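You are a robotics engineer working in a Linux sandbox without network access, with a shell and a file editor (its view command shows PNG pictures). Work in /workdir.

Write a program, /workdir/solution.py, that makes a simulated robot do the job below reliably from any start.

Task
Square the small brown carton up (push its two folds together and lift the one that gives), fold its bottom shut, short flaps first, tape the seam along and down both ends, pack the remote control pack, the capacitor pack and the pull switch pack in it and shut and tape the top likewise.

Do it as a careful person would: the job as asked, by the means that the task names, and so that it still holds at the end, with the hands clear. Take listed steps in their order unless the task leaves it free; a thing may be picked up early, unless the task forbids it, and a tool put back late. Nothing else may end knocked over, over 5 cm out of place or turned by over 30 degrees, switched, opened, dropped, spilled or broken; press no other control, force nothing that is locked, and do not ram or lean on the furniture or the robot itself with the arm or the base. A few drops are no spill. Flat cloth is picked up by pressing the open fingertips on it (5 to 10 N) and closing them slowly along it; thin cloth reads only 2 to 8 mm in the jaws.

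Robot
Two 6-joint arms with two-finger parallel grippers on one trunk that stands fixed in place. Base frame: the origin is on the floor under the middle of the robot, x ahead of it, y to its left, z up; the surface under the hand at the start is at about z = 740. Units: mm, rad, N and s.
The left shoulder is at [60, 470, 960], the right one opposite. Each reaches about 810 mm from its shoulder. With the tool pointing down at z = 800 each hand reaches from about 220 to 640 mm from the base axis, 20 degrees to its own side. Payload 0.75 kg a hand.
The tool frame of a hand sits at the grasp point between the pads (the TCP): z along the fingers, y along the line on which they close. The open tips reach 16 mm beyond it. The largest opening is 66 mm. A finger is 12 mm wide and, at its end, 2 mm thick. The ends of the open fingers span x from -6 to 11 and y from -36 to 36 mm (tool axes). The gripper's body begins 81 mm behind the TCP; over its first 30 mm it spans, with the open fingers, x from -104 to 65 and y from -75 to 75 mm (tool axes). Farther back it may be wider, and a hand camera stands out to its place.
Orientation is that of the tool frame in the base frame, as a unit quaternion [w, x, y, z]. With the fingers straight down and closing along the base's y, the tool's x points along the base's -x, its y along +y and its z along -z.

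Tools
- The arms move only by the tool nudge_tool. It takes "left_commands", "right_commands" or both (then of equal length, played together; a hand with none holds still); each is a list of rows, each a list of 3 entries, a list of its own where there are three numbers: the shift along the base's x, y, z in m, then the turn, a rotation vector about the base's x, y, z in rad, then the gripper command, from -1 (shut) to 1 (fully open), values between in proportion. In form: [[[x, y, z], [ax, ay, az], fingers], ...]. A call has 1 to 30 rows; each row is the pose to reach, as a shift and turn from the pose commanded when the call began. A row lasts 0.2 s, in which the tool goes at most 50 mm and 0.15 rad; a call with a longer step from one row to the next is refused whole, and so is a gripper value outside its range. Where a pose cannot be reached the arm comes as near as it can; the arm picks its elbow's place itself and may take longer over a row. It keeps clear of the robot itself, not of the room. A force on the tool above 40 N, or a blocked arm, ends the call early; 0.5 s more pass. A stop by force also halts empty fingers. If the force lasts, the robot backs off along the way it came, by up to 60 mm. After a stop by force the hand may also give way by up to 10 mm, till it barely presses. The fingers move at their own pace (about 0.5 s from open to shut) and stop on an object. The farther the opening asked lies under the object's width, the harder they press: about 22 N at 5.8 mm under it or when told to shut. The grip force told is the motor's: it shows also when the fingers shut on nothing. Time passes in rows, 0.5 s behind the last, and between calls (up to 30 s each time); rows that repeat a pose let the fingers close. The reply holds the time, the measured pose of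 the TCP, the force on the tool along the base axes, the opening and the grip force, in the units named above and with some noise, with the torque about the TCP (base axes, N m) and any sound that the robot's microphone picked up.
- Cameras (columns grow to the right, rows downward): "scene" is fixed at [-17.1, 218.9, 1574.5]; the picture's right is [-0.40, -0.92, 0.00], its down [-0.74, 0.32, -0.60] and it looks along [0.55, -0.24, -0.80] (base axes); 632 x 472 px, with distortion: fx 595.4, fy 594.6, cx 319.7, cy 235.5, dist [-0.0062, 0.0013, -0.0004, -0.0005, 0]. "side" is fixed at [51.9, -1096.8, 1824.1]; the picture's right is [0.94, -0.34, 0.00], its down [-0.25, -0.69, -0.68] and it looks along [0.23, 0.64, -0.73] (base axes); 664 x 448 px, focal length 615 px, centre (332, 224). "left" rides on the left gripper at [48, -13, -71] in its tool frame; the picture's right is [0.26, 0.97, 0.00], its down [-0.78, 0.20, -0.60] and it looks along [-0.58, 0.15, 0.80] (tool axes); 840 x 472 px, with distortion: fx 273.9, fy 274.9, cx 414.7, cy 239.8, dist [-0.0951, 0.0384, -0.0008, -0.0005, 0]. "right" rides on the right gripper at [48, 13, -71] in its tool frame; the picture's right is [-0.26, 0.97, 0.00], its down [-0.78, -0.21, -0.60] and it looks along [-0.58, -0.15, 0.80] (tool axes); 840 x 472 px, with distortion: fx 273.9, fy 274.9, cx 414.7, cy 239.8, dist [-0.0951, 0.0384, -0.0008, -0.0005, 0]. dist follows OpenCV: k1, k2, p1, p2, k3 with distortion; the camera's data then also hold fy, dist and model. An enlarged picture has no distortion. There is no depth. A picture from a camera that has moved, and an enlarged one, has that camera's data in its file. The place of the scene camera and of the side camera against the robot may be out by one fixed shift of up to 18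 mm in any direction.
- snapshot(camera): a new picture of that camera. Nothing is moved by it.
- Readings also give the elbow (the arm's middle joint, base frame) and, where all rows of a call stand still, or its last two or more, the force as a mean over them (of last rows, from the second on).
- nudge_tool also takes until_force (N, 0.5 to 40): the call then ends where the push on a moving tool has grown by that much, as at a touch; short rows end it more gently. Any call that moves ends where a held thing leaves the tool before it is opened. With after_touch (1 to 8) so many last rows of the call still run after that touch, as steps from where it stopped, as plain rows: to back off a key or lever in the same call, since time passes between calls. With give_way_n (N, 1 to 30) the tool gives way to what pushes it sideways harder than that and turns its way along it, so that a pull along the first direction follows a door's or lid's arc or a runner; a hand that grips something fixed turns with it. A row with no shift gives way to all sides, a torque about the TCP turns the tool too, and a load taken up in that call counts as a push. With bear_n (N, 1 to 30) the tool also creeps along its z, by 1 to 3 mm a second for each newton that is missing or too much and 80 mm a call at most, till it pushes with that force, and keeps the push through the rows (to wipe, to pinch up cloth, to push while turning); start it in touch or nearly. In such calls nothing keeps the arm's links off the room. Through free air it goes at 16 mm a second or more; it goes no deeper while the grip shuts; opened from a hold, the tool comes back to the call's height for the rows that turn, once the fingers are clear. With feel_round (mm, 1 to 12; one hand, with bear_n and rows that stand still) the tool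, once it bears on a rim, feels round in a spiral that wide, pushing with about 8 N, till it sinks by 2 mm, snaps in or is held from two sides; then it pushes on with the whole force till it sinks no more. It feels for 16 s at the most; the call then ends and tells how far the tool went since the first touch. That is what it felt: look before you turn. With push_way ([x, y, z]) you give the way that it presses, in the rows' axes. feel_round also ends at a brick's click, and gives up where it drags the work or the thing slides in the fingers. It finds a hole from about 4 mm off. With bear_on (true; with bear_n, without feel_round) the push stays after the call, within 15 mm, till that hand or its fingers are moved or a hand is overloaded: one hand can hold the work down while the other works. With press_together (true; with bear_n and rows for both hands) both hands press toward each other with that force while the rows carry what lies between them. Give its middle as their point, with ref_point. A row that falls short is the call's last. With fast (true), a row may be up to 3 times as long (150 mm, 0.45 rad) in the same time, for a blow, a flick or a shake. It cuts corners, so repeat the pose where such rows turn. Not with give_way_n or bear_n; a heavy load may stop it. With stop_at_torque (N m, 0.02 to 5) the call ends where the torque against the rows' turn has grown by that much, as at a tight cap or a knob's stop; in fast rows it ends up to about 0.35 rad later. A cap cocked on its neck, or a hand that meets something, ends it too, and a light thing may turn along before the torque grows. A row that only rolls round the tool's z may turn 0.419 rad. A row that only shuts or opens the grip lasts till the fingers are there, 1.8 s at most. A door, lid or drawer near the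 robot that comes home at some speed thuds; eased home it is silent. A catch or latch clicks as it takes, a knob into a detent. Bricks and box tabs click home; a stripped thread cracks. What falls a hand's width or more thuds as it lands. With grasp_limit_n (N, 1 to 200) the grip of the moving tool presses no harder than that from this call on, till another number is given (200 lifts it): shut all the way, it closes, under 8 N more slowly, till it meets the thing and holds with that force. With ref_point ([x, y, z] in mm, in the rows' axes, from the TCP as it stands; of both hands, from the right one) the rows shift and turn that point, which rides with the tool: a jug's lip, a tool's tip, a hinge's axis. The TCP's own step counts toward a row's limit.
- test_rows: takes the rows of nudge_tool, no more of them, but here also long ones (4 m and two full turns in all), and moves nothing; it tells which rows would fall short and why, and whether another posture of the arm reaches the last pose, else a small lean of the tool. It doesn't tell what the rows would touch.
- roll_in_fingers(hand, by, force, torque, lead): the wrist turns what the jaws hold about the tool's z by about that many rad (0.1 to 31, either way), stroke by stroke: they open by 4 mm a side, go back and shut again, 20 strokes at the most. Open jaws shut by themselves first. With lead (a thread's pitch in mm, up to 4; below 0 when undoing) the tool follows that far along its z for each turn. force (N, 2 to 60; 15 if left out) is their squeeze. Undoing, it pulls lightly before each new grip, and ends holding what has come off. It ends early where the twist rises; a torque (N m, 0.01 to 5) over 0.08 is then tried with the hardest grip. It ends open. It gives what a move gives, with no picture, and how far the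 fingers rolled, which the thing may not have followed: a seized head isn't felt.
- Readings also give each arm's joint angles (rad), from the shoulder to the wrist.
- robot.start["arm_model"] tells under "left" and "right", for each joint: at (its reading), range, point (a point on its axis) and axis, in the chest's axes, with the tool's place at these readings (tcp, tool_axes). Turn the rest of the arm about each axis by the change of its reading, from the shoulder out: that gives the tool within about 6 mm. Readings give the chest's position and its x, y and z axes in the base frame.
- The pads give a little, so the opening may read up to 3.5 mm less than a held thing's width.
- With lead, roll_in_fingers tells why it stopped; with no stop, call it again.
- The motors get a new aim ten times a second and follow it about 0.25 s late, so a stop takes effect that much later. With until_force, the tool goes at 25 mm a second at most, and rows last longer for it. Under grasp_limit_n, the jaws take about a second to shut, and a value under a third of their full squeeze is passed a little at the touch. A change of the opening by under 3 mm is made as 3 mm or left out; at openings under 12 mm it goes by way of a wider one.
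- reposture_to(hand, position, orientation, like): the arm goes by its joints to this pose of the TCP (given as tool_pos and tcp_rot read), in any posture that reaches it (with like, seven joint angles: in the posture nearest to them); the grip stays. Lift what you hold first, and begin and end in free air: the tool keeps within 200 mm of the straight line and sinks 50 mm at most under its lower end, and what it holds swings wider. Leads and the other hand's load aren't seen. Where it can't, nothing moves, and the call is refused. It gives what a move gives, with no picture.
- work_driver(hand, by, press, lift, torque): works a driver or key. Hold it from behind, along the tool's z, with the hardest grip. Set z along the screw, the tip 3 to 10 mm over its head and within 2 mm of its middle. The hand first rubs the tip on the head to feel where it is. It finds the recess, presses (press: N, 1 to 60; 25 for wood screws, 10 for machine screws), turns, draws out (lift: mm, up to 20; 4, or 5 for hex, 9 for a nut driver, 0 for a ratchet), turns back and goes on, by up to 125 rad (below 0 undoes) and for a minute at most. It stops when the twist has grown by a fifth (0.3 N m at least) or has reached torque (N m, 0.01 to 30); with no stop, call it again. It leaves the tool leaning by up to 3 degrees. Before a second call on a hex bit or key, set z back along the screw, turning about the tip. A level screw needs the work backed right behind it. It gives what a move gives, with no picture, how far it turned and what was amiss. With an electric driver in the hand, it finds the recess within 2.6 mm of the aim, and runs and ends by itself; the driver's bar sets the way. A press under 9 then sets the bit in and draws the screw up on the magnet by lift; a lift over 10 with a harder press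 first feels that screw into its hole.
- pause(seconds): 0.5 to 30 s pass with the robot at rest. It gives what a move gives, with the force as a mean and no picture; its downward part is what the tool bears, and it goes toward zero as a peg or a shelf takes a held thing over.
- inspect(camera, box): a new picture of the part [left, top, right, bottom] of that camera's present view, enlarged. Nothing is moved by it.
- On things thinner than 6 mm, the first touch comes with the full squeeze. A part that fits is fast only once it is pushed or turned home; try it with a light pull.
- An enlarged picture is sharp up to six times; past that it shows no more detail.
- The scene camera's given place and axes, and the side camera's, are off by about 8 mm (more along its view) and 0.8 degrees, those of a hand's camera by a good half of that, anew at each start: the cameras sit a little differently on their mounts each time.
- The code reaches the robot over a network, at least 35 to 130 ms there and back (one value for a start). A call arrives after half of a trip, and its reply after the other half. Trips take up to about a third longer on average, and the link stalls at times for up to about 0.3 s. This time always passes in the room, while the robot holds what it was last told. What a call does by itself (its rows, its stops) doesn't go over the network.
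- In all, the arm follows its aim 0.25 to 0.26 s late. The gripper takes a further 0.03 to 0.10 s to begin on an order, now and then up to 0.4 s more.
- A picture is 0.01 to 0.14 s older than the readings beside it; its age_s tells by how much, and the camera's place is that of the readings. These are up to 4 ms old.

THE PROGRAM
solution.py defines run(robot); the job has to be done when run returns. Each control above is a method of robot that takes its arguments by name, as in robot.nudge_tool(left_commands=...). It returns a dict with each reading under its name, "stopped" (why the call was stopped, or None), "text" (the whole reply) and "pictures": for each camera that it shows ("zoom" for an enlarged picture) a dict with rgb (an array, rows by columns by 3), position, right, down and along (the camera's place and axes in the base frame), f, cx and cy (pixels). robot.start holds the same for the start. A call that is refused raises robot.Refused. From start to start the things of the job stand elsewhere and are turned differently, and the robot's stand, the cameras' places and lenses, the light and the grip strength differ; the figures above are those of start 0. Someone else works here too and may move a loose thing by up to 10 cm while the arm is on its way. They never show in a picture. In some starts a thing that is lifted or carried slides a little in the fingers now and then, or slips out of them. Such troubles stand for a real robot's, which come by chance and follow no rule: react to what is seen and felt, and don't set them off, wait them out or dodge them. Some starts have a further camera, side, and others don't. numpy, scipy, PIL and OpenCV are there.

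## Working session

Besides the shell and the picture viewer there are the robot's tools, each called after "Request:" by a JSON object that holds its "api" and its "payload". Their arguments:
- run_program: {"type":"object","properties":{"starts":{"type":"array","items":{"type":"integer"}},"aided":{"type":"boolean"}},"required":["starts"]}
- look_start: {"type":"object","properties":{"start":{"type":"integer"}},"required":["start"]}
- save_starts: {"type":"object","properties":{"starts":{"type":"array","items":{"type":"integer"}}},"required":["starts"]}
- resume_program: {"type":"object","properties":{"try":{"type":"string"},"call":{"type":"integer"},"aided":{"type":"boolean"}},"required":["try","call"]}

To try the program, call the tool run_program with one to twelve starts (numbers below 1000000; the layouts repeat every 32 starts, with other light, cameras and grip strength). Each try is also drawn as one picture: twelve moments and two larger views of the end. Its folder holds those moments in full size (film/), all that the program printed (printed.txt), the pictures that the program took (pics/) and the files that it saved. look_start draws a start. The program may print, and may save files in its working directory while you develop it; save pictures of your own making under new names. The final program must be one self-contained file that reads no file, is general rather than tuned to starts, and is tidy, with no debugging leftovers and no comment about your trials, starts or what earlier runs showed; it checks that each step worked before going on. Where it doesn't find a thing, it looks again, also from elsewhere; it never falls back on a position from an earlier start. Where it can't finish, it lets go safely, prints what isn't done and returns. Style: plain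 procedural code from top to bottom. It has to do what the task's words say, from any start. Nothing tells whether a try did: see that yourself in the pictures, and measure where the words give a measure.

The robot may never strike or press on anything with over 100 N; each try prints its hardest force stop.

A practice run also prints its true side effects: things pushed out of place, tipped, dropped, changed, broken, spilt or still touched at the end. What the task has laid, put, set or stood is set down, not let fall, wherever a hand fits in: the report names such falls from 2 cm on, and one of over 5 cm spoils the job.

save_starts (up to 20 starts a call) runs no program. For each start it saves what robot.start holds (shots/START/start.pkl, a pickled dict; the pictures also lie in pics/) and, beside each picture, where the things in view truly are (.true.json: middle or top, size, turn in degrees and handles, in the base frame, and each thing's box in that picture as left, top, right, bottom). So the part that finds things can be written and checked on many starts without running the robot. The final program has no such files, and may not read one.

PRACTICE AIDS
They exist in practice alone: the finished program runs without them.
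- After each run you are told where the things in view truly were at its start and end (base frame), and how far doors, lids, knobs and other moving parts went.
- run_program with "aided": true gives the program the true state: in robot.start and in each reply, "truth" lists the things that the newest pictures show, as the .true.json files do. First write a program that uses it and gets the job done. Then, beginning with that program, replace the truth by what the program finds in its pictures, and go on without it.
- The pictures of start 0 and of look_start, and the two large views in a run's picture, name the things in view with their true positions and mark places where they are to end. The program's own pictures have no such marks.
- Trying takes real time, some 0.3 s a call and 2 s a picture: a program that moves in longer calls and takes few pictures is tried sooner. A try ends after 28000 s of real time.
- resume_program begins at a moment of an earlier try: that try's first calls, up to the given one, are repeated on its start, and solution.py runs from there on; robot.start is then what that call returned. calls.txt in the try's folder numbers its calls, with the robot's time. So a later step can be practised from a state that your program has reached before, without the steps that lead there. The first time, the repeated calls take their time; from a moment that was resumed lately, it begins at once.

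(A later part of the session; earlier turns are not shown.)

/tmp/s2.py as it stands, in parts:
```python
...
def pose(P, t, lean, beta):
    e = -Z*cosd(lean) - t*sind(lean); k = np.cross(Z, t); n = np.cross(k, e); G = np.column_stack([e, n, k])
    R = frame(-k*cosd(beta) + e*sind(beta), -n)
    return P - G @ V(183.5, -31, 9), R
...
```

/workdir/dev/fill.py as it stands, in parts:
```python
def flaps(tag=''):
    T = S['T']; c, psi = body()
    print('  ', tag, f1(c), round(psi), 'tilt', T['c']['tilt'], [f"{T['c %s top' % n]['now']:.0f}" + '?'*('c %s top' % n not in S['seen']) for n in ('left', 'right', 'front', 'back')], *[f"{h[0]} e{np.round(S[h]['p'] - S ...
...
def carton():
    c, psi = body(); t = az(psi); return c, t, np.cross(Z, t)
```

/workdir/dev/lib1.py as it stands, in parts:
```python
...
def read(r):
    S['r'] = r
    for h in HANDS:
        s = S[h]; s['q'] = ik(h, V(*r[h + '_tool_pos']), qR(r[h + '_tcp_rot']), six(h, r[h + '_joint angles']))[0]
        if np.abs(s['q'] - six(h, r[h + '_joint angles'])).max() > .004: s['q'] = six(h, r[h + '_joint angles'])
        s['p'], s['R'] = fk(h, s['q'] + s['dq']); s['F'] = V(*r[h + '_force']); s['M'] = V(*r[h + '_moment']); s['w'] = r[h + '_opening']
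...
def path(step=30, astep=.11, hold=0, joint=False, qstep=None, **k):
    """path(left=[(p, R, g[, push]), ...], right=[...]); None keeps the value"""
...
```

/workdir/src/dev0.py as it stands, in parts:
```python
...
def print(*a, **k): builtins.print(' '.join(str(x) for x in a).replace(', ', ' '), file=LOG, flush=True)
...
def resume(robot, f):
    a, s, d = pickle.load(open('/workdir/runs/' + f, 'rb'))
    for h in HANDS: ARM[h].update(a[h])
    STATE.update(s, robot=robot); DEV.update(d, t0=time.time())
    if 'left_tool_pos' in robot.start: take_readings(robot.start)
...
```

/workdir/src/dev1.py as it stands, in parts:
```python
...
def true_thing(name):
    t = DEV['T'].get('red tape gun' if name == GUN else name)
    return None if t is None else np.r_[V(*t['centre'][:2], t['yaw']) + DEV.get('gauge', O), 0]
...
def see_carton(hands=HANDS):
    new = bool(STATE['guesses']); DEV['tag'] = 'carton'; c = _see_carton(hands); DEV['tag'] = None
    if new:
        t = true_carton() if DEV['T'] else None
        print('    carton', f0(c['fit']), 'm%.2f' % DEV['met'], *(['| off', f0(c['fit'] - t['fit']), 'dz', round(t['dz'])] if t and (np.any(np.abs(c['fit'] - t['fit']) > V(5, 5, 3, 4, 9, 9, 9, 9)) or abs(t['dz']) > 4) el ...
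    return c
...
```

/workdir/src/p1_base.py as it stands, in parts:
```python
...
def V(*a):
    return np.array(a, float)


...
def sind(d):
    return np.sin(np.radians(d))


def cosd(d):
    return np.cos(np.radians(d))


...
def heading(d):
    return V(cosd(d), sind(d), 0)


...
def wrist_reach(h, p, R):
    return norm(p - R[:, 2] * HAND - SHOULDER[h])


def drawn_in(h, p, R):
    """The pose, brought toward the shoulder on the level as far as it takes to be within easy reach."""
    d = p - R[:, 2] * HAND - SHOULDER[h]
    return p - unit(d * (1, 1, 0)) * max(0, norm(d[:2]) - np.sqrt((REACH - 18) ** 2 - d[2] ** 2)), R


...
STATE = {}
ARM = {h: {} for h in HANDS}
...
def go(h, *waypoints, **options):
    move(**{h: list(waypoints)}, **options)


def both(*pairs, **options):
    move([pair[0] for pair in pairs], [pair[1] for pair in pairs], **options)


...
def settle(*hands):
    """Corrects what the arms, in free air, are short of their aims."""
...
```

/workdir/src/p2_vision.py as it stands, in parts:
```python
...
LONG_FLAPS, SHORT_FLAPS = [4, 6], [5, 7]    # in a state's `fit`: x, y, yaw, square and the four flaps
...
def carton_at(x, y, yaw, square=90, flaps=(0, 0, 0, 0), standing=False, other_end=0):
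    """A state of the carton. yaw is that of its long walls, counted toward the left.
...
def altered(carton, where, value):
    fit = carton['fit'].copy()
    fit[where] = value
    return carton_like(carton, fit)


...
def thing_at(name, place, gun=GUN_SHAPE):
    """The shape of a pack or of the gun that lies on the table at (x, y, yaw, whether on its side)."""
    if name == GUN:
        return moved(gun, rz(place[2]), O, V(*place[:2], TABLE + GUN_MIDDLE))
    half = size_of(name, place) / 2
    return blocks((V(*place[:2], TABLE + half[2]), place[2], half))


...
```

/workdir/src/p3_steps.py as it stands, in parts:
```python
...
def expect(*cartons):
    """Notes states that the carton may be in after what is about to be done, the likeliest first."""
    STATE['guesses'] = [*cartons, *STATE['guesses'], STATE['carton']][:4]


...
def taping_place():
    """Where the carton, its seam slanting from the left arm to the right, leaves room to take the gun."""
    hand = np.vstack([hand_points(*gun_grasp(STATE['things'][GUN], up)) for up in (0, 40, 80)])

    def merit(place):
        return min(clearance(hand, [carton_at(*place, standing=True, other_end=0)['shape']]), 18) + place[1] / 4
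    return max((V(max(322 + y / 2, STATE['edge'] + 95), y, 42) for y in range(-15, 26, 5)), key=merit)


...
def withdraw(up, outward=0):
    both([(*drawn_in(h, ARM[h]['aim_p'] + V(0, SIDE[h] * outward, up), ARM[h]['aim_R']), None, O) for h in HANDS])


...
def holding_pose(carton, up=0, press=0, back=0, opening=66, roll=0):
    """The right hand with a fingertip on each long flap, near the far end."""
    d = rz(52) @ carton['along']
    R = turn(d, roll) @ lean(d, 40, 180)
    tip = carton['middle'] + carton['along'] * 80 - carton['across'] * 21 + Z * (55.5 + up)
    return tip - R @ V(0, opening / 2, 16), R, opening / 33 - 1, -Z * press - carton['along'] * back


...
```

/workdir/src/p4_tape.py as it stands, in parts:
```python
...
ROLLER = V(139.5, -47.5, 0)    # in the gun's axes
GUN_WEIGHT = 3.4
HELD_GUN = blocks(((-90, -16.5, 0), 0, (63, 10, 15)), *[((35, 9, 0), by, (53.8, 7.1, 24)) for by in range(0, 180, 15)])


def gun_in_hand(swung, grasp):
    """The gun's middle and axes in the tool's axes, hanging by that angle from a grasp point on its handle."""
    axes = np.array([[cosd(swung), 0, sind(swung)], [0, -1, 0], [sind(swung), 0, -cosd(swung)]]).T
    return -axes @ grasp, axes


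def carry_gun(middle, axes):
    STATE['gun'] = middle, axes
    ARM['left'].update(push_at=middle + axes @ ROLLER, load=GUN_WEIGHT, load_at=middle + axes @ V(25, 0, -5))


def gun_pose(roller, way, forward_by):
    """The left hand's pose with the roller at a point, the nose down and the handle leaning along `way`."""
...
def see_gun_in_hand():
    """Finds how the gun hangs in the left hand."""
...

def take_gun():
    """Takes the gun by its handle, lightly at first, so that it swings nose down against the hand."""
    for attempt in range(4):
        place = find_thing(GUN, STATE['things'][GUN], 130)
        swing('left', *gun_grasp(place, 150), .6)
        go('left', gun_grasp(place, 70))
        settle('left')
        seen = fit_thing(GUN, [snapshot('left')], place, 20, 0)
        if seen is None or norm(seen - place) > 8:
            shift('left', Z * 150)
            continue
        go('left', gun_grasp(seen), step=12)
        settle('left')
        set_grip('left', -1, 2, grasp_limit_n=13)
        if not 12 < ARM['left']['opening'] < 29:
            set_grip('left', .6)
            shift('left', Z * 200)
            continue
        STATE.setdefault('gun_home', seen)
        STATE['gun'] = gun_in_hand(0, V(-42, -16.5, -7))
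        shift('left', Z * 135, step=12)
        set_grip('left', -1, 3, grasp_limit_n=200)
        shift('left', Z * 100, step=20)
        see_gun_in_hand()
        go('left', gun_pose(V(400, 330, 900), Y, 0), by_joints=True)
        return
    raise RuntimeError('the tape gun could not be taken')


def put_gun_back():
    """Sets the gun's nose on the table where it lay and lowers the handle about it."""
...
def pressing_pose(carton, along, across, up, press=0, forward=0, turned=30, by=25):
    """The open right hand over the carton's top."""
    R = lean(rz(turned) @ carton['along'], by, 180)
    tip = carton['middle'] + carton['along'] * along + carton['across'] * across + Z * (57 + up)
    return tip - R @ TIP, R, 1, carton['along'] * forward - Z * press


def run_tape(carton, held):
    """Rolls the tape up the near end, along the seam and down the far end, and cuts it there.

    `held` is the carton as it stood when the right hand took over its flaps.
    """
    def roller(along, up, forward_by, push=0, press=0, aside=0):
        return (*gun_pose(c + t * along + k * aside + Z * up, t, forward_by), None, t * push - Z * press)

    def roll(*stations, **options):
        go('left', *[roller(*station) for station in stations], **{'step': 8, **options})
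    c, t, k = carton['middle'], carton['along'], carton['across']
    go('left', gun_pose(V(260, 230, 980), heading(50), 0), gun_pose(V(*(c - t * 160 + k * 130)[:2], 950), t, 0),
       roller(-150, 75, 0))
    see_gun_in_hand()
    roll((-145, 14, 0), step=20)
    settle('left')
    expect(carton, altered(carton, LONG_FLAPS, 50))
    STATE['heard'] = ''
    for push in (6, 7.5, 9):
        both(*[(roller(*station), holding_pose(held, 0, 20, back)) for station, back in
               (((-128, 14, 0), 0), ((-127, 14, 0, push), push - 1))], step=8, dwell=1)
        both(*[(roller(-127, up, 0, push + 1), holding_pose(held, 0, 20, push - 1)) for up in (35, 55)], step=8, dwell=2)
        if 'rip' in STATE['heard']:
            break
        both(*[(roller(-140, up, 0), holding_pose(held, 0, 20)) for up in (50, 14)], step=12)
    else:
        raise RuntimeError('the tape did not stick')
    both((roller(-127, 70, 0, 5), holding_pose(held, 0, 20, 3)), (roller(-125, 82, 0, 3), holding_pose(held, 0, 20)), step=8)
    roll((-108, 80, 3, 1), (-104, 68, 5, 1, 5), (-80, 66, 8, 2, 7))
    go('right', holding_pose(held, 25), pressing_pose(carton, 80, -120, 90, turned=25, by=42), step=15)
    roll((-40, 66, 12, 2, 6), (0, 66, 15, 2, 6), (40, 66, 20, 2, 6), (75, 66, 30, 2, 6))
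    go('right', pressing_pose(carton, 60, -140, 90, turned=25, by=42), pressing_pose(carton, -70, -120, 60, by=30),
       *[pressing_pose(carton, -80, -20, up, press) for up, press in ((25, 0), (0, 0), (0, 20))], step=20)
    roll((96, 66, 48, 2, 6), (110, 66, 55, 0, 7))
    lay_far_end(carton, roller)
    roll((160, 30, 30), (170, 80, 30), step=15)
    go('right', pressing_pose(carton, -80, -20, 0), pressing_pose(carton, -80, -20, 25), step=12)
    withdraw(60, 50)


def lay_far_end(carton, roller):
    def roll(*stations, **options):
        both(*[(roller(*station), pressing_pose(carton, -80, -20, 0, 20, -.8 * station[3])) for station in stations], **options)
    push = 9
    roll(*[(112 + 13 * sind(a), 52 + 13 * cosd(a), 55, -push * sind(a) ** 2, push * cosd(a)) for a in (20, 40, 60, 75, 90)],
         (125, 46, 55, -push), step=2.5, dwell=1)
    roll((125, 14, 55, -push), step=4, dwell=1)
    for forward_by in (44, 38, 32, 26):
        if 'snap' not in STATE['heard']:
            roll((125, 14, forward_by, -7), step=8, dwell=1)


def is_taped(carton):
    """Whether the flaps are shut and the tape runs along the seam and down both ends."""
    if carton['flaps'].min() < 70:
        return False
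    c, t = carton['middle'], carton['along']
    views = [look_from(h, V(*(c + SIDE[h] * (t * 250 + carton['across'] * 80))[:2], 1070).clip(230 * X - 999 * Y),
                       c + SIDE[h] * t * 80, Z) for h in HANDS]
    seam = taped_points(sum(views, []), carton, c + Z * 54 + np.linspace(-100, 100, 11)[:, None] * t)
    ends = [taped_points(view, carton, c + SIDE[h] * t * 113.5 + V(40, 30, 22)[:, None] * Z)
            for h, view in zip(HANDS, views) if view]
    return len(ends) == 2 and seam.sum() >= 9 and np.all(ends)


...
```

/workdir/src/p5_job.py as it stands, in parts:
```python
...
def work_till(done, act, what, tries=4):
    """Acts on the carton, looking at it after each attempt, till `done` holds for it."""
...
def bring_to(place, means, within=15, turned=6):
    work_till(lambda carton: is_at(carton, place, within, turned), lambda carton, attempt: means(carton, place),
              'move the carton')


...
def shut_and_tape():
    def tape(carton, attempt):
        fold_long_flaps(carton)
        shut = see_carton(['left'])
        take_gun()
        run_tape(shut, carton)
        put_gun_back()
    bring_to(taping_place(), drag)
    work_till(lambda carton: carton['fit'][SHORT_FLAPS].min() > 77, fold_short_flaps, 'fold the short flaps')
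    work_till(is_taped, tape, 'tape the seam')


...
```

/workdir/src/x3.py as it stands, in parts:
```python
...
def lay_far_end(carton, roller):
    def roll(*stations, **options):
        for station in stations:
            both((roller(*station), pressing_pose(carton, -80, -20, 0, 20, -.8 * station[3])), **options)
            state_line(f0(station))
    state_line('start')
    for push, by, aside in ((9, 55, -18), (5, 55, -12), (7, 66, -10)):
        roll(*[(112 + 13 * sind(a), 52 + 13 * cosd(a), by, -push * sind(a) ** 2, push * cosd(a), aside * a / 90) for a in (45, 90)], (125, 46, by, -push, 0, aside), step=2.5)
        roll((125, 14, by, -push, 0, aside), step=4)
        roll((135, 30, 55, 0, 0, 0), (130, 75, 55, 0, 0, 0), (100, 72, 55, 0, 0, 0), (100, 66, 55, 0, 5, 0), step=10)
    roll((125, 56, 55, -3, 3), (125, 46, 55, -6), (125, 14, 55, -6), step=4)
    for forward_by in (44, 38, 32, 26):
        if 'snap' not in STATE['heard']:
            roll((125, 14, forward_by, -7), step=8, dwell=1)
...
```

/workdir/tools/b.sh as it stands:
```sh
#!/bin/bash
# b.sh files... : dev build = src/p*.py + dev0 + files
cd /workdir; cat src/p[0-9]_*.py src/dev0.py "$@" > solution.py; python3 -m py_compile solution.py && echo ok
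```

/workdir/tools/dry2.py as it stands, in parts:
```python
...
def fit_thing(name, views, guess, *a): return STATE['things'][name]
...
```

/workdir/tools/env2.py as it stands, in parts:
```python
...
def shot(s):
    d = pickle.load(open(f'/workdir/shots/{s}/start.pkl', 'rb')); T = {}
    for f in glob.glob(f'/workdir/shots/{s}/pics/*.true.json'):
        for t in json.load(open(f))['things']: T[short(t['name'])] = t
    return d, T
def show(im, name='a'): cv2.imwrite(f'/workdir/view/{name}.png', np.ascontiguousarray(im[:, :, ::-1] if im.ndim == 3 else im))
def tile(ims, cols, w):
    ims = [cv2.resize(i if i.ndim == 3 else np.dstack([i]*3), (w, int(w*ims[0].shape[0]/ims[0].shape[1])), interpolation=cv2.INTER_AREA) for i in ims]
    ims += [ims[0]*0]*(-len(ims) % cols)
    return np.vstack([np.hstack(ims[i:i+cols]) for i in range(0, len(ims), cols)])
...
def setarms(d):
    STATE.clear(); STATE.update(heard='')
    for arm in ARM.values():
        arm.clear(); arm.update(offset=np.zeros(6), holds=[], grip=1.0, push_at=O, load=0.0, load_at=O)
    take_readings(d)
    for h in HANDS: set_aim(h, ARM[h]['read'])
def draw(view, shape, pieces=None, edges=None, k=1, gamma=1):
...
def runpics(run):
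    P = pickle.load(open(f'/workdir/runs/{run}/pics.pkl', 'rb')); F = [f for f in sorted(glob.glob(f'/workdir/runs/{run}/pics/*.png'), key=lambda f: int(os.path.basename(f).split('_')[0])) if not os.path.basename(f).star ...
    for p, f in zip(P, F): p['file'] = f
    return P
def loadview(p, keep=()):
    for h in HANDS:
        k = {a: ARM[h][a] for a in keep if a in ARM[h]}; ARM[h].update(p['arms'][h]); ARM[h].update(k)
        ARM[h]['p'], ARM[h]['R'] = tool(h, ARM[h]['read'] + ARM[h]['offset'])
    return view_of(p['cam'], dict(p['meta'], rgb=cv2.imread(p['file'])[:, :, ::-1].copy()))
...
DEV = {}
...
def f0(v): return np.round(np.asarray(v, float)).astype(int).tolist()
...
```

View /workdir/view/a.png

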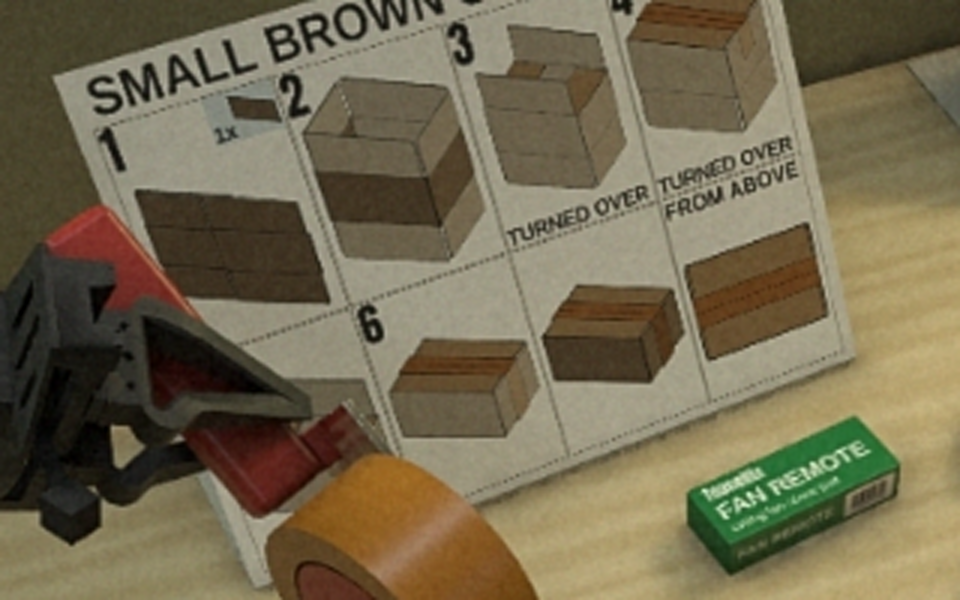

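```bash
cd /workdir; python3 - <<'E'
p='src/x3.py'; s=open(p).read()
a=s.index("    for push, by, aside in"); b=s.index("    for forward_by in (44")
s=s[:a]+'''    push, by = 7, 55
    roll(*[(112 + 13 * sind(a), 52 + 13 * cosd(a), by, -push * sind(a) ** 2, push * cosd(a), 6) for a in (45, 90)], (125, 46, by, -push, 0, 6), step=2.5)
    roll((125, 14, by, -push, 0, 6), step=4)
    roll((125, 14, by, -5, 0, -18), (125, 30, by, -6, 0, -18), (125, 44, by, -6, 0, -18), (125, 54, by, -6, 0, -18), (125, 30, by, -push, 0, -18), (125, 14, by, -push, 0, -18), step=4)
'''+s[b:]
s=s.replace("forward_by, -7)","forward_by, -7, 0, -18)")
open(p,'w').write(s)
p='src/p4_tape.py'; s=open(p).read()
s=s.replace("(-145, 14, 0)","(-145, 6, 0)").replace("(((-128, 14, 0), 0), ((-127, 14, 0, push), push - 1))","(((-128, 6, 0), 0), ((-127, 6, 0, push), push - 1))").replace("for up in (35, 55)]","for up in (30, 50)]").replace("for up in (50, 14)]","for up in (50, 6)]")
open(p,'w').write(s)
E
tools/b.sh src/dev1.py src/x3.py
python3 - <<'E'
exec(open('/workdir/tools/env2.py').read())
for s in sorted(int(os.path.basename(d)) for d in glob.glob('shots/*')):
    d,T=shot(s)
    b=[T[n]['centre'][0] for n in T if n.endswith('bottom')]; t=[T[n]['centre'][0] for n in T if n.endswith(' top')]
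    print(s, int(np.mean(t)-np.mean(b)) if b and t else None, end='; ')
E
```

```text
ok
0 158; 1 162; 2 173; 3 176; 4 172; 5 175; 6 153; 7 170; 8 168; 9 172; 10 172; 11 173; 12 167; 13 158; 14 177; 15 170; 16 173; 17 163; 18 175; 19 137; 20 174; 21 178; 22 166; 23 174; 24 174; 25 175; 26 174; 27 175; 28 174; 29 174; 30 174; 31 175; 
```

Request:
{"api": "resume_program", "payload": {"try": "071_start0", "call": 165, "aided": true}}

```text
start 0: the program ran to its end; ended at 406 s after 43 calls; force stops 0; side effects: none; picture: runs/075_start0/film.png
truly, at the start (base frame, mm): small brown carton middle [415.0, 64.0, 742.0], turned -75.0 degrees; remote control pack middle [645.0, -129.0, 755.0], turned -82.0 degrees; small brown carton inside top [372.0, 52.0, 818.0], turned -75.0 degrees; capacitor pack middle [635.0, -303.0, 759.0], turned -115.0 degrees; pull switch pack middle [533.0, -262.0, 757.0], turned -92.0 degrees; small brown carton left bottom flap middle [324.0, 76.0, 748.0], turned to 0.0 degrees (shut 90.0, open 0.0); small brown carton left wall middle [406.0, 98.0, 748.0], turned to 2.0 degrees (shut 90.0, open 0.0); small brown carton front bottom flap middle [329.0, 41.0, 742.0], turned to 0.0 degrees (shut 90.0, open 0.0); small brown carton left top flap middle [488.0, 119.0, 748.0], turned to 0.0 degrees (shut 90.0, open 0.0); small brown carton front top flap middle [500.0, 87.0, 742.0], turned to 0.0 degrees (shut 90.0, open 0.0); small brown carton back bottom flap middle [368.0, -104.0, 751.0], turned to 0.0 degrees (shut 90.0, open 0.0); small brown carton back wall middle [453.0, -81.0, 751.0], turned to 178.0 degrees (shut 90.0, open 0.0); small brown carton right bottom flap middle [380.0, -137.0, 744.0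], turned to -0.0 degrees (shut 90.0, open 0.0); small brown carton right wall middle [463.0, -115.0, 744.0], turned to 2.0 degrees (shut 90.0, open 0.0); red tape gun middle [422.0, 311.0, 769.0], turned 9.0 degrees; small brown carton back top flap middle [539.0, -58.0, 751.0], turned to 0.0 degrees (shut 90.0, open 0.0)
truly, at the end (base frame, mm): small brown carton middle [277.0, 83.0, 866.0], turned -138.0 degrees; remote control pack middle [645.0, -129.0, 755.0], turned -82.0 degrees; small brown carton inside top [329.0, 26.0, 911.0], turned -138.0 degrees; capacitor pack middle [635.0, -303.0, 759.0], turned -115.0 degrees; pull switch pack middle [533.0, -262.0, 757.0], turned -92.0 degrees; small brown carton left wall middle [412.0, 101.0, 866.0], turned to 90.0 degrees (shut 90.0, open 0.0); small brown carton right bottom flap middle [274.0, -23.0, 913.0], turned to 90.7 degrees (shut 90.0, open 0.0); small brown carton left bottom flap middle [383.0, 76.0, 913.0], turned to 90.6 degrees (shut 90.0, open 0.0); small brown carton right wall middle [246.0, -49.0, 866.0], turned to 90.0 degrees (shut 90.0, open 0.0); small brown carton back bottom flap middle [355.0, -2.0, 917.0], turned to 90.4 degrees (shut 90.0, open 0.0); small brown carton front bottom flap middle [303.0, 55.0, 917.0], turned to 90.4 degrees (shut 90.0, open 0.0); red tape gun middle [427.0, 307.0, 769.0], turned 7.0 degrees; small brown carton back wall middle [381.0, -31.0, 866.0], turned to 90.0 degrees (shut 90.0, open 0.0); small brown carton left top flap middle [412.0, 101.0, 782.0], turned to 0.0 degrees (shut 90.0, open 0.0); small brown carton right top flap middle [246.0, -49.0, 782.0], turned to -0.0 degrees (shut 90.0, open 0.0); small brown carton back top flap middle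 [381.0, -31.0, 778.0], turned to 0.2 degrees (shut 90.0, open 0.0)
truly, parts that move: small brown carton left bottom flap turns from 90 (shut) to 0 (open) degrees: 0 at the start, 0 to 91.3 on the way, 90.6 at the end; small brown carton left wall turns from 90 (shut) to 0 (open) degrees: 2 at the start, 2 to 90 on the way, 90 at the end; small brown carton front bottom flap turns from 90 (shut) to 0 (open) degrees: 0 at the start, 0 to 90.4 on the way, 90.4 at the end; small brown carton left top flap turns from 90 (shut) to 0 (open) degrees: 0 at the start, 0 to 0 on the way, 0 at the end; small brown carton front top flap turns from 90 (shut) to 0 (open) degrees: 0 at the start, -0.8 to 1.2 on the way, 1.2 at the end; small brown carton back bottom flap turns from 90 (shut) to 0 (open) degrees: 0 at the start, 0 to 90.4 on the way, 90.4 at the end; small brown carton back wall turns from 90 (shut) to 0 (open) degrees: 178 at the start, 90 to 178 on the way, 90 at the end; small brown carton right bottom flap turns from 90 (shut) to 0 (open) degrees: -0 at the start, -0 to 91.3 on the way, 90.7 at the end
```

```bash
cd /workdir; cat runs/075_start0/log.txt;  grep run_tape runs/075_start0/trace.txt | sed -E 's/.*rol//' | head -8
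```

```text
09 run_tape call 165 t 318
    gun 48 [-54 -17 -14] off [2 2 -8]
start rol [129 9 46] b46 lean 50 axle t3 z0 tcp [256 -13 196] F [-4 7 -6]  rip rip rip rip rip rip rip rip rip
[121 61 55 -3 5 6] rol [125 14 50] b46 lean 52 axle t4 z0 tcp [257 -9 195] F [-4 5 -4] 
[125 52 55 -7 0 6] rol [125 18 45] b43 lean 50 axle t6 z0 tcp [252 -11 194] F [3 0 -3] 
[125 46 55 -7 0 6] rol [126 20 40] b42 lean 50 axle t8 z0 tcp [253 -13 189] F [3 1 -2] 
[125 14 55 -7 0 6] rol [126 20 8] b42 lean 50 axle t8 z0 tcp [253 -13 157] F [3 0 -2] 
[125 14 55 -5 0 -18] rol [126 -8 8] b42 lean 49 axle t9 z-1 tcp [252 -39 158] F [-4 6 -5] 
[125 30 55 -6 0 -18] rol [126 -3 17] b41 lean 49 axle t10 z-1 tcp [251 -38 169] F [3 -3 -8] 
[125 44 55 -6 0 -18] rol [126 -3 31] b41 lean 49 axle t10 z-1 tcp [251 -38 182] F [3 -3 -7] 
[125 54 55 -6 0 -18] rol [126 -3 42] b41 lean 49 axle t10 z-1 tcp [251 -38 194] F [5 -4 -6] 
[125 30 55 -7 0 -18] rol [127 -2 22] b41 lean 49 axle t10 z-1 tcp [251 -37 173] F [4 1 -2] 
[125 14 55 -7 0 -18] rol [127 -2 6] b41 lean 49 axle t10 z-1 tcp [252 -36 157] F [4 0 -1] 
[125 14 44 -7 0 -18] rol [128 -2 5] b41 lean 40 axle t10 z1 tcp [226 -37 174] F [8 -9 -6]  snap
10 put_gun_back call 192 t 374
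    carton [331 26 43 89 87 90 88 90] m0.79
    seam 11
    end + ..............
    end - ############..
False
END call 208 t 406 real 118
[-147 3 80] b46
[-141 4 2] b46
[-141 5 6] b46
[-130 5 3] b46 rip
[-127 2 56] b46 rip
[-107 -3 89] b46
[-70 5 67] b46 rip
[-68 5 67] b46
```

```bash
cd /workdir
python3 - <<'E'
p='src/p4_tape.py'; s=open(p).read()
a=s.index("    roll((96, 66, 48, 2, 6)"); b=s.index("def is_taped")
s=s[:a]+'''    lay_far_end(carton, roller)
    roll((160, 30, 30), (170, 80, 30), step=15)
    go('right', pressing_pose(carton, -80, -20, 0), pressing_pose(carton, -80, -20, 25), step=12)
    withdraw(60, 50)


def lay_far_end(carton, roller):
    """Rolls over the far edge and down, again to one side if no tape is heard to unroll, and tips the blade in."""
    def roll(*stations, **options):
        both(*[(roller(*station), pressing_pose(carton, -80, -20, 0, 20, -.8 * station[3])) for station in stations],
             **{'step': 8, **options})
    for attempt, aside in enumerate(FAR_ASIDES):
        if attempt:
            roll((132, 40, 55, 0), (125, 90, 50, 0), (65, 90, 35, 0, 0, aside), (65, 66, 35, 0, 6, aside), step=12)
        roll((92, 66, 48, 1, 6, aside + 4), (106, 66, 55, 0, 6, aside + 2))
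        roll(*[(112 + 13 * sind(a), 52 + 13 * cosd(a), 55, -6.5 * sind(a) ** 2, 6 * cosd(a), aside) for a in (30, 60, 90)],
             (125, 46, 55, -6.5, 0, aside), step=3, dwell=1)
        STATE['heard'] = ''
        roll((125, 12, 55, -6.5, 0, aside), step=4, dwell=1)
        if 'rip' in STATE['heard']:
            break
    for forward_by in (44, 38, 32, 26):
        if 'snap' not in STATE['heard']:
            roll((125, 12, forward_by, -7, 0, aside), dwell=1)


'''+s[b:]
s=s.replace("GUN_WEIGHT = 3.4\n","GUN_WEIGHT = 3.4\nFAR_ASIDES = -6, -18, 4\n")
open(p,'w').write(s)
E
cat > src/x3.py <<'E'
FAR_ASIDES = 8, -18, 4
def main(robot):
    resume(robot, '071_start0/08.pkl'); STATE['troubles'] = RuntimeError, robot.Refused
    c = STATE['carton']; run_tape(c, c); put_gun_back(); print(is_taped(see_carton()))
E
tools/b.sh src/dev1.py src/x3.py
```

```text
ok
```

Request:
{"api": "resume_program", "payload": {"try": "071_start0", "call": 165, "aided": true}}

```text
start 0: the program ran to its end; ended at 424 s after 43 calls; force stops 0; side effects: none; picture: runs/076_start0/film.png
truly, at the start (base frame, mm): small brown carton middle [415.0, 64.0, 742.0], turned -75.0 degrees; remote control pack middle [645.0, -129.0, 755.0], turned -82.0 degrees; small brown carton inside top [372.0, 52.0, 818.0], turned -75.0 degrees; capacitor pack middle [635.0, -303.0, 759.0], turned -115.0 degrees; pull switch pack middle [533.0, -262.0, 757.0], turned -92.0 degrees; small brown carton left bottom flap middle [324.0, 76.0, 748.0], turned to 0.0 degrees (shut 90.0, open 0.0); small brown carton left wall middle [406.0, 98.0, 748.0], turned to 2.0 degrees (shut 90.0, open 0.0); small brown carton front bottom flap middle [329.0, 41.0, 742.0], turned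 to 0.0 degrees (shut 90.0, open 0.0); small brown carton left top flap middle [488.0, 119.0, 748.0], turned to 0.0 degrees (shut 90.0, open 0.0); small brown carton front top flap middle [500.0, 87.0, 742.0], turned to 0.0 degrees (shut 90.0, open 0.0); small brown carton back bottom flap middle [368.0, -104.0, 751.0], turned to 0.0 degrees (shut 90.0, open 0.0); small brown carton back wall middle [453.0, -81.0, 751.0], turned to 178.0 degrees (shut 90.0, open 0.0); small brown carton right bottom flap middle [380.0, -137.0, 744.0], turned to -0.0 degrees (shut 90.0, open 0.0); small brown carton right wall middle [463.0, -115.0, 744.0], turned to 2.0 degrees (shut 90.0, open 0.0); red tape gun middle [422.0, 311.0, 769.0], turned 9.0 degrees; small brown carton back top flap middle [539.0, -58.0, 751.0], turned to 0.0 degrees (shut 90.0, open 0.0)
truly, at the end (base frame, mm): small brown carton middle [277.0, 82.0, 866.0], turned -138.0 degrees; remote control pack middle [645.0, -129.0, 755.0], turned -82.0 degrees; small brown carton inside top [329.0, 26.0, 911.0], turned -138.0 degrees; capacitor pack middle [635.0, -303.0, 759.0], turned -115.0 degrees; pull switch pack middle [533.0, -262.0, 757.0], turned -92.0 degrees; small brown carton left wall middle [412.0, 101.0, 866.0], turned to 90.0 degrees (shut 90.0, open 0.0); small brown carton left bottom flap middle [384.0, 75.0, 913.0], turned to 90.7 degrees (shut 90.0, open 0.0); small brown carton right bottom flap middle [274.0, -24.0, 913.0], turned to 90.7 degrees (shut 90.0, open 0.0); small brown carton right wall middle [246.0, -50.0, 866.0], turned to 90.0 degrees (shut 90.0, open 0.0); small brown carton back bottom flap middle [355.0, -3.0, 917.0], turned to 90.4 degrees (shut 90.0, open 0.0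); small brown carton front bottom flap middle [303.0, 54.0, 917.0], turned to 90.4 degrees (shut 90.0, open 0.0); red tape gun middle [427.0, 309.0, 769.0], turned 8.0 degrees; small brown carton left top flap middle [412.0, 101.0, 782.0], turned to 0.0 degrees (shut 90.0, open 0.0); small brown carton back wall middle [381.0, -31.0, 866.0], turned to 90.0 degrees (shut 90.0, open 0.0); small brown carton right top flap middle [246.0, -50.0, 782.0], turned to -0.0 degrees (shut 90.0, open 0.0); small brown carton back top flap middle [381.0, -31.0, 778.0], turned to 0.5 degrees (shut 90.0, open 0.0)
truly, parts that move: small brown carton left bottom flap turns from 90 (shut) to 0 (open) degrees: 0 at the start, 0 to 91.3 on the way, 90.7 at the end; small brown carton left wall turns from 90 (shut) to 0 (open) degrees: 2 at the start, 2 to 90 on the way, 90 at the end; small brown carton front bottom flap turns from 90 (shut) to 0 (open) degrees: 0 at the start, 0 to 90.4 on the way, 90.4 at the end; small brown carton left top flap turns from 90 (shut) to 0 (open) degrees: 0 at the start, 0 to 0 on the way, 0 at the end; small brown carton front top flap turns from 90 (shut) to 0 (open) degrees: 0 at the start, -0.8 to 0.9 on the way, 0.9 at the end; small brown carton back bottom flap turns from 90 (shut) to 0 (open) degrees: 0 at the start, 0 to 90.4 on the way, 90.4 at the end; small brown carton back wall turns from 90 (shut) to 0 (open) degrees: 178 at the start, 90 to 178 on the way, 90 at the end; small brown carton right bottom flap turns from 90 (shut) to 0 (open) degrees: -0 at the start, -0 to 91.3 on the way, 90.7 at the end
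```

```bash
cd /workdir; cat runs/076_start0/log.txt;  grep run_tape runs/076_start0/trace.txt | sed -E 's/.*rol//' | tail -n +10 | tr '\n' ';'
```

```text
09 run_tape call 165 t 318
    gun 48 [-54 -17 -14] off [2 2 -8]
10 put_gun_back call 192 t 392
    carton [331 26 43 89 87 90 89 90] m0.73
    seam 11
    end + ..............
    end - ############..
False
END call 208 t 424 real 146
[88 2 68] b46;[89 2 68] b46 rip;[123 14 56] b46;[126 21 39] b43;[125 20 5] b42;[70 3 69] b40 rip;[130 11 50] b39 rip;[128 15 42] b36;[127 15 9] b36;[83 62 71] b28;[133 43 49] b35;[127 48 46] b33;[126 48 11] b32;[130 49 9] b32 snap;[201 43 84] b32;[200 42 84] b32;[238 79 140] b32;
```

```bash
cd /workdir
python3 - <<'E'
p='src/p4_tape.py'; s=open(p).read()
a=s.index("def run_tape"); b=s.index("def is_taped")
s=s[:a]+'''def run_tape(carton, held, drift):
    """Rolls the tape up the near end, along the seam and down the far end, and cuts it there.

    `held` is the carton as it stood when the right hand took over its flaps. `drift` is how far the
    roller is taken to swing off the seam as the far end pries the gun in the fingers.
    """
    def roller(along, up, forward_by, push=0, press=0):
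        aside = -drift * np.interp(along, (75, 106, 125), (0, .4, 1))
        return (*gun_pose(c + t * along + k * aside + Z * up, t, forward_by), None, t * push - Z * press)

    def roll(*stations, step=8):
        go('left', *[roller(*station) for station in stations], step=step)

    def roll_near(*stations, step=8, dwell=0):
        both(*[(roller(along, up, 0, push), holding_pose(held, 0, 20, max(0, push - 1.5)))
               for along, up, push in stations], step=step, dwell=dwell)

    def roll_far(*stations, step):
        both(*[(roller(*station), pressing_pose(carton, -80, -20, 0, 20, -.8 * station[3])) for station in stations],
             step=step, dwell=1)
    c, t, k = carton['middle'], carton['along'], carton['across']
    go('left', *[drawn_in('left', *pose[:2]) for pose in (
        gun_pose(V(260, 230, 980), heading(50), 0), gun_pose(V(*(c - t * 160 + k * 130)[:2], 950), t, 0),
        roller(-150, 75, 0))])
    see_gun_in_hand()
    roll((-145, 6, 0), step=20)
    settle('left')
    STATE['heard'] = ''
    for push in (6, 7.5, 9):
        roll_near((-128, 6, 0), (-127, 6, push), dwell=1)
        roll_near((-127, 30, push + 1), (-127, 50, push + 1), dwell=2)
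        if 'rip' in STATE['heard']:
            break
        roll_near((-140, 45, 0), (-140, 6, 0), step=12)
    else:
        raise RuntimeError('the tape did not stick')
    roll_near((-127, 70, 5), (-125, 82, 3))
    roll((-108, 80, 3, 1), (-104, 68, 5, 1, 5), (-80, 66, 8, 2, 7))
    go('right', holding_pose(held, 25), pressing_pose(carton, 80, -120, 90, turned=25, by=42), step=15)
    roll((-40, 66, 12, 2, 6), (0, 66, 15, 2, 6), (40, 66, 20, 2, 6), (75, 66, 30, 2, 6))
    go('right', pressing_pose(carton, 60, -140, 90, turned=25, by=42), pressing_pose(carton, -70, -120, 60, by=30),
       *[pressing_pose(carton, -80, -20, up, press) for up, press in ((25, 0), (0, 0), (0, 20))], step=20)
    roll((92, 66, 48, 1, 6), (106, 66, 55, 0, 6))
    roll_far(*[(112 + 13 * sind(a), 52 + 13 * cosd(a), 55, -6 * sind(a) ** 2, 6 * cosd(a)) for a in (30, 60, 90)], step=3)
    roll_far((125, 12, 55, -6), step=4)
    for forward_by in (44, 38, 32, 26):
        if 'snap' not in STATE['heard']:
            roll_far((125, 12, forward_by, -7), step=8)
    roll((160, 30, 30), (170, 80, 30), step=15)
    go('right', pressing_pose(carton, -80, -20, 0), pressing_pose(carton, -80, -20, 25), step=12)
    withdraw(60, 50)


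'''+s[b:]
s=s.replace("FAR_ASIDES = -6, -18, 4\n","")
open(p,'w').write(s)
p='src/p5_job.py'; s=open(p).read()
s=s.replace('''        take_gun()
        run_tape(shut, carton)
''','''        expect(shut, altered(shut, LONG_FLAPS, 50))
        take_gun()
        run_tape(shut, carton, (8, 15, 1, 11, 5, 19)[attempt])
''').replace("work_till(is_taped, tape, 'tape the seam')","work_till(is_taped, tape, 'tape the seam', 6)")
open(p,'w').write(s)
E
cat tools/dry2.py; cat tools/dall.sh
```

```text
"""dry run of src/p*.py over the layouts: worst reach / clearances per call site"""
import sys, traceback, collections
exec(open('/workdir/tools/env2.py').read()); exec(open('/workdir/tools/body.py').read())
HP = {}
def body(h, a, w, tips=True):
    p, R, J, pts = forward(h, a); k = (h, round(w), tips)
    if k not in HP: HP[k] = handpts(h, w, tips)
    P = [p + HP[k] @ R.T, tube(pts[2], pts[3], 36), tube(pts[0], pts[2], 42)]
    if h == 'left' and 'gun' in STATE: P.append(p + (STATE['gun'][0] + GUNPTS @ STATE['gun'][1].T) @ R.T)
    return np.vstack(P)
WORST = collections.OrderedDict(); CUR = {}
def site():
    f = sys._getframe(2); out = []
    while f:
        n = f.f_code.co_filename
        if 'src/p' in n and 'p1_' not in n and f.f_code.co_name not in ('look_from', 'approach', 'work_till', '<lambda>', '<listcomp>', 'bring_to', 'run', 'roll'): out.append('%s:%d' % (f.f_code.co_name, f.f_lineno))
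        f = f.f_back
    return ' < '.join(out[:2])
def note(s, k, v):
    w = WORST.setdefault(s, {})
    if k not in w or v < w[k][0]: w[k] = (v, CUR['s'])
def check(s, seqs, free):
    n = len(next(iter(seqs.values()))); others = obstacles(GUN if 'gun' in STATE or 'take_gun:5' in s else CUR.get('pack') if s.startswith('pack:') else None) + [CUR['leaf']]
    cart = (STATE['guesses'] or [STATE['carton']])[0]['shape']
    for i in sorted(set(np.linspace(0, n-1, min(n, 12 if free else 7)).astype(int))):
        A = {h: seqs[h][i] if h in seqs else ARM[h]['aim'] for h in HANDS}
        P = {h: body(h, A[h], ARM[h]['opening']) for h in HANDS}
        note(s, 'gap', gap(P['left'][::2], P['right'][::2]))
        for h in seqs:
            q = P[h]; a = A[h]; p, R, J, pts = forward(h, a); st = q[(q[:, 0] < 150) & (abs(q[:, 1]) < 330)]
            if not s.startswith('put_gun_back'): note(s, 'tab', q[:, 2].min() - 740)
            if len(st): note(s, 'stand', st[:, 2].min() - 833)
            if pts[3][0] < 200 and abs(pts[3][1]) < 380: note(s, 'wristz', pts[3][2] - 935)
            note(s, h[0] + 'D', 600 - norm(pts[3] - pts[0]))
            if not free: note(s, h[0] + 'J5', abs(np.degrees(a[4])))
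            note(s, h[0] + 'lim', np.degrees(min((a - JOINT_MIN)[[0,1,3,4,5]].min(), (JOINT_MAX - a).min())))
            low = q[q[:, 2] < 1020]
            if len(low):
                if 'why' in pat and any(x in s for x in pat):
                    for nm, sh in [('cart', cart)] + [('thing%d' % j, o) for j, o in enumerate(others)]:
                        for b in range(len(sh[0])):
                            out = np.abs((low - sh[0][b]) @ sh[1][b]) - sh[2][b]; dd = norm(out.clip(0), axis=1) + out.max(1).clip(None, 0); j = dd.argmin()
                            if dd[j] < 4: print(CUR['s'], s, CUR.get('pack'), h, 'row', i, nm, b, 'd %.1f' % dd[j], 'tool', ((low[j] - p) @ R).round(), 'at', low[j].round(), 'carton', STATE['carton']['fit'][:3].round())
                note(s, 'things', clearance(low, others)); note(s, 'CART' if free else 'cart', clearance(low, [cart]))
def land(h, a, **k):
    set_aim(h, a, **k); ARM[h].update(read=a, p=ARM[h]['aim_p'], R=ARM[h]['aim_R'])
def play(rows, **o):
    s = site(); check(s, {h: [r[0] for r in rows[h]] for h in rows}, False); CUR['t'] += .2*len(next(iter(rows.values()))) + .8
    for h in rows:
        a, g, push = rows[h][-1]; land(h, a, grip=g, push=push); ARM[h]['opening'] = 33*(g+1)
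        if g == -1 and ('take_gun' in s or 'gun' in STATE and h == 'left'): ARM[h]['opening'] = 18
        if g == -1 and s.startswith('pack:'): ARM[h]['opening'] = 49
    if 'run_tape' in s or 'lay_far' in s: STATE['heard'] += 'rip' + (' snap' if 'gun' in STATE and CUR.setdefault('rt', 0) > 9 else ''); CUR['rt'] = CUR.get('rt', 0) + 1
    else: CUR['rt'] = 0
def reposture(h, a, trail):
    a0 = ARM[h].get('aim', a)
    if 'carton' in STATE: check(site(), {h: [a0 + (a - a0)*u for u in np.linspace(0, 1, 12)]}, True)
    CUR['t'] += 1.5 + np.abs(a - a0).max()
    land(h, a, command=tool(h, a), trail=trail, trim=np.zeros(6), push=O); return {'stopped': None}
def wait(t): CUR['t'] += t
def snapshot(h): CUR['t'] += .3; CUR['pics'] += 1; return None
def fit_carton(views, guesses): return guesses[0], 1
def fit_thing(name, views, guess, *a): return STATE['things'][name]
def back_off(): raise
def see_gun_in_hand(): carry_gun(*gun_in_hand(48, V(-51, -17, -12.5)))
def taped_points(views, carton, points): return np.ones(len(points), bool)
def shows_pack(*a): return True
_look_from = look_from
def look_from(*a):
    r = _look_from(*a)
    if not r: print('no look', CUR['s'], sys._getframe(1).f_code.co_name, a[0], a[1].round(), a[2].round())
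    return r
_pack = pack
def pack(name, carton): CUR['log'] += ' %s%s' % (carton['fit'][:2].round().astype(int), np.round(best_grasp(name, carton)[0])) + '%s%d/%d/%d/%d' % (best_grasp(name, carton)[1][0], *best_grasp(name, carton)[2:]); CUR['pack'] = name; _pack(name, carton)
_view_of = view_of
def survey():
    d, T = CUR['shot']; th = {GUN: T.get('red tape gun', shot(25)[1]['red tape gun'] if CUR['s'] > 23 else dict(centre=[410, 380], yaw=10)), **{n: T[n] for n in PACKS}}
    STATE.update(carton=carton_at(*flat_truth(T), 2), guesses=[], edge=CUR['edge'], things={n: V(*t['centre'][:2], t['yaw'], 0) for n, t in th.items()})
    L = [t for n, t in T.items() if 'leaflet' in n or 'easel' in n]
    CUR['leaf'] = (V(*(L[0]['centre'] if L else (STATE['things']['remote control pack'][0] + 175, STATE['things']['remote control pack'][1] + 70, 873)))[None], (rz(L[0]['yaw'] + 90 if L else 0) @ ry(36))[None], V(3, 210, 164)[None])
    for h in HANDS: park(h)
    return True
class Rb:
    class Refused(Exception): pass
args = [a for a in sys.argv[1:] if a.isdigit()]; pat = [a for a in sys.argv[1:] if not a.isdigit()]
for s in [int(a) for a in args] or range(25):
    CUR.update(s=s, shot=shot(s), t=0, pics=0, log='', edge=200); Rb.start = CUR['shot'][0]
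    try: run(Rb)
    except Exception as e:
        tb = traceback.extract_tb(e.__traceback__); print(s, 'FAIL', repr(e)[:150], ' '.join('%s:%d' % (f.name, f.lineno) for f in tb[-7:]))
    if args: print(s, 'time', round(CUR['t']), 'pics', CUR['pics'], 'turn', turning_place() if 0 else '', 'tape', taping_place(), CUR['log'])
LIM = dict(gap=25, tab=8, stand=15, wristz=0, lD=18, rD=18, lJ5=18, rJ5=18, llim=4, rlim=4, things=12, CART=15, cart=-1e9 if 'cart' not in pat else 3)
for s, w in WORST.items():
    bad = ['%s %.0f@%d' % (k, *v) for k, v in w.items() if v[0] < LIM[k]]
    if bad and (not [p for p in pat if p not in ('cart', 'why')] or any(p in s for p in pat)): print(s.ljust(44), ' '.join(bad))
#!/bin/bash
cd /workdir; (OMP_NUM_THREADS=1 python3 tools/dry2.py 0 1 2 3 4 5 6 7 8 9 10 11 24 "$@" > /tmp/d1.txt &  OMP_NUM_THREADS=1 python3 tools/dry2.py 12 13 14 15 16 17 18 19 20 21 22 23 "$@" > /tmp/d2.txt; wait); grep -hv " time " /tmp/d1.txt; echo; grep -hv " time " /tmp/d2.txt
```

```bash
cd /workdir; python3 - <<'E'
exec(open('tools/env2.py').read())
d,T=shot(0); setarms(d)
for g in (-48,-54,-62):
  carry_gun(*gun_in_hand(48,V(g,-17,g/4)))
  for x,y,yaw in ((315,-15,42),(338,-15,42),(319,-7,43),(322,0,42),(327,10,42),(335,25,42),(340,25,42),(345,15,42),(315,-15,35),(315,-15,48)):
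    c=carton_at(x,y,yaw,standing=True); m,t=c['middle'],c['along']
    print(g,(x,y,yaw),[int(wrist_reach('left',*gun_pose(m+t*s+Z*u,t,l))) for s,u,l in ((-150,75,0),(-145,6,0),(-127,50,0),(-125,82,0),(-108,80,3),(0,66,15),(75,66,30),(106,66,55),(125,46,55),(125,12,55),(125,12,26),(160,30,30),(170,80,30))])
E
```

```text
-48 (315, -15, 42) [606, 570, 581, 597, 580, 516, 501, 505, 507, 497, 483, 503, 533]
-48 (338, -15, 42) [608, 572, 584, 600, 584, 526, 517, 526, 528, 518, 500, 522, 550]
-48 (319, -7, 43) [603, 567, 578, 594, 577, 511, 496, 500, 502, 492, 478, 499, 528]
-48 (322, 0, 42) [594, 557, 569, 585, 569, 508, 499, 507, 510, 499, 482, 504, 533]
-48 (327, 10, 42) [586, 549, 561, 578, 562, 504, 497, 509, 512, 502, 481, 504, 534]
-48 (335, 25, 42) [574, 536, 550, 566, 552, 498, 497, 513, 516, 506, 481, 506, 536]
-48 (340, 25, 42) [574, 537, 550, 567, 553, 500, 500, 517, 521, 511, 485, 510, 540]
-48 (345, 15, 42) [583, 546, 560, 576, 561, 509, 508, 524, 527, 517, 493, 517, 546]
-48 (315, -15, 35) [583, 547, 560, 577, 564, 520, 526, 548, 552, 542, 513, 539, 567]
-48 (315, -15, 48) [625, 590, 599, 614, 595, 513, 481, 469, 469, 457, 459, 474, 504]
-54 (315, -15, 42) [610, 574, 585, 601, 585, 520, 506, 510, 512, 501, 488, 508, 538]
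-54 (338, -15, 42) [612, 576, 588, 604, 588, 530, 521, 530, 533, 523, 505, 527, 555]
-54 (319, -7, 43) [607, 570, 582, 598, 581, 516, 501, 505, 507, 497, 483, 503, 533]
-54 (322, 0, 42) [598, 561, 573, 590, 574, 513, 503, 512, 515, 504, 486, 508, 538]
-54 (327, 10, 42) [590, 553, 565, 582, 566, 508, 502, 514, 517, 506, 486, 509, 539]
-54 (335, 25, 42) [578, 540, 554, 571, 556, 503, 501, 518, 521, 511, 486, 511, 541]
-54 (340, 25, 42) [579, 541, 555, 572, 557, 505, 505, 522, 526, 516, 490, 515, 545]
-54 (345, 15, 42) [588, 550, 564, 580, 566, 514, 513, 529, 532, 522, 497, 522, 551]
-54 (315, -15, 35) [588, 551, 565, 581, 568, 524, 531, 553, 557, 547, 517, 543, 572]
-54 (315, -15, 48) [629, 594, 603, 619, 599, 518, 486, 473, 473, 462, 464, 479, 509]
-62 (315, -15, 42) [616, 579, 591, 607, 590, 526, 512, 516, 518, 508, 494, 515, 544]
-62 (338, -15, 42) [618, 581, 594, 610, 594, 536, 528, 537, 539, 529, 511, 533, 562]
-62 (319, -7, 43) [612, 575, 587, 604, 587, 522, 507, 512, 514, 503, 489, 510, 540]
-62 (322, 0, 42) [604, 566, 579, 595, 579, 519, 510, 519, 521, 511, 492, 515, 545]
-62 (327, 10, 42) [596, 558, 571, 588, 572, 515, 509, 521, 523, 513, 492, 515, 546]
-62 (335, 25, 42) [584, 546, 560, 577, 562, 509, 508, 525, 528, 518, 492, 517, 548]
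-62 (340, 25, 42) [585, 546, 560, 578, 563, 511, 511, 529, 533, 522, 496, 522, 552]
-62 (345, 15, 42) [593, 556, 569, 586, 572, 520, 519, 536, 539, 529, 504, 529, 558]
-62 (315, -15, 35) [594, 556, 570, 587, 574, 531, 537, 559, 563, 554, 523, 550, 579]
-62 (315, -15, 48) [635, 598, 609, 624, 605, 523, 492, 479, 479, 468, 470, 485, 515]
```

```bash
cd /workdir; python3 - <<'E'
p='src/p3_steps.py'; s=open(p).read()
s=s.replace("return max((V(max(322 + y / 2, STATE['edge'] + 95), y, 42) for y in range(-15, 26, 5)), key=merit)","return max((V(max(322 + y / 2, STATE['edge'] + 95), y, 38 + y / 8) for y in range(-15, 26, 5)), key=merit)")
open(p,'w').write(s)
p='src/p4_tape.py'; s=open(p).read()
s=s.replace("roller(-150, 75, 0))])","roller(-150, 65, 3))])")
open(p,'w').write(s)
p='src/p5_job.py'; s=open(p).read()
s=s.replace("bring_to(taping_place(), drag)","bring_to(taping_place(), drag, 10, 3.5)")
open(p,'w').write(s)
E
python3 - <<'E'
exec(open('/workdir/tools/env2.py').read())
P=[p for p in runpics('071_start17') if p['step']=='pack']
ims=[]; name='remote control pack'
for p in P[:9]:
    STATE.update(p['state']); v=loadview(p); DEV.update(T=p['T'],gauge=p['gauge']); pl=STATE['things'][name]
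    r=fit_thing(name,[v],pl,20,10)
    print(p['n'],p['cam'],f0(pl),'true',f0(true_thing(name)),'fit',r if r is None else f0(r), f0(ARM[p['cam']]['p']))
    ims.append(draw(v,thing_at(name,pl if r is None else r)))
show(tile(ims[:4],2,640))
E
```

```text
272 right [602, -51, 104, 0] true [600, -55, -76, 0] fit None [593, -131, 830]
276 right [602, -51, 104, 0] true [600, -55, -76, 0] fit [599, -55, 103, 0] [486, -145, 1031]
278 right [602, -51, 104, 0] true [600, -55, -76, 0] fit [609, -50, 105, 0] [523, -159, 1013]
282 right [601, -53, 107, 1] true [600, -55, -76, 0] fit None [593, -121, 843]
286 right [601, -53, 107, 1] true [600, -55, -76, 0] fit [603, -53, 106, 1] [485, -146, 1032]
288 right [601, -53, 107, 1] true [600, -55, -76, 0] fit [601, -54, 106, 1] [522, -161, 1013]
292 right [601, -53, 106, 1] true [600, -55, -76, 0] fit None [593, -122, 843]
296 right [601, -53, 106, 1] true [600, -55, -76, 0] fit [603, -52, 105, 1] [485, -145, 1031]
298 right [601, -53, 106, 1] true [600, -55, -76, 0] fit [601, -53, 106, 1] [523, -161, 1014]
```

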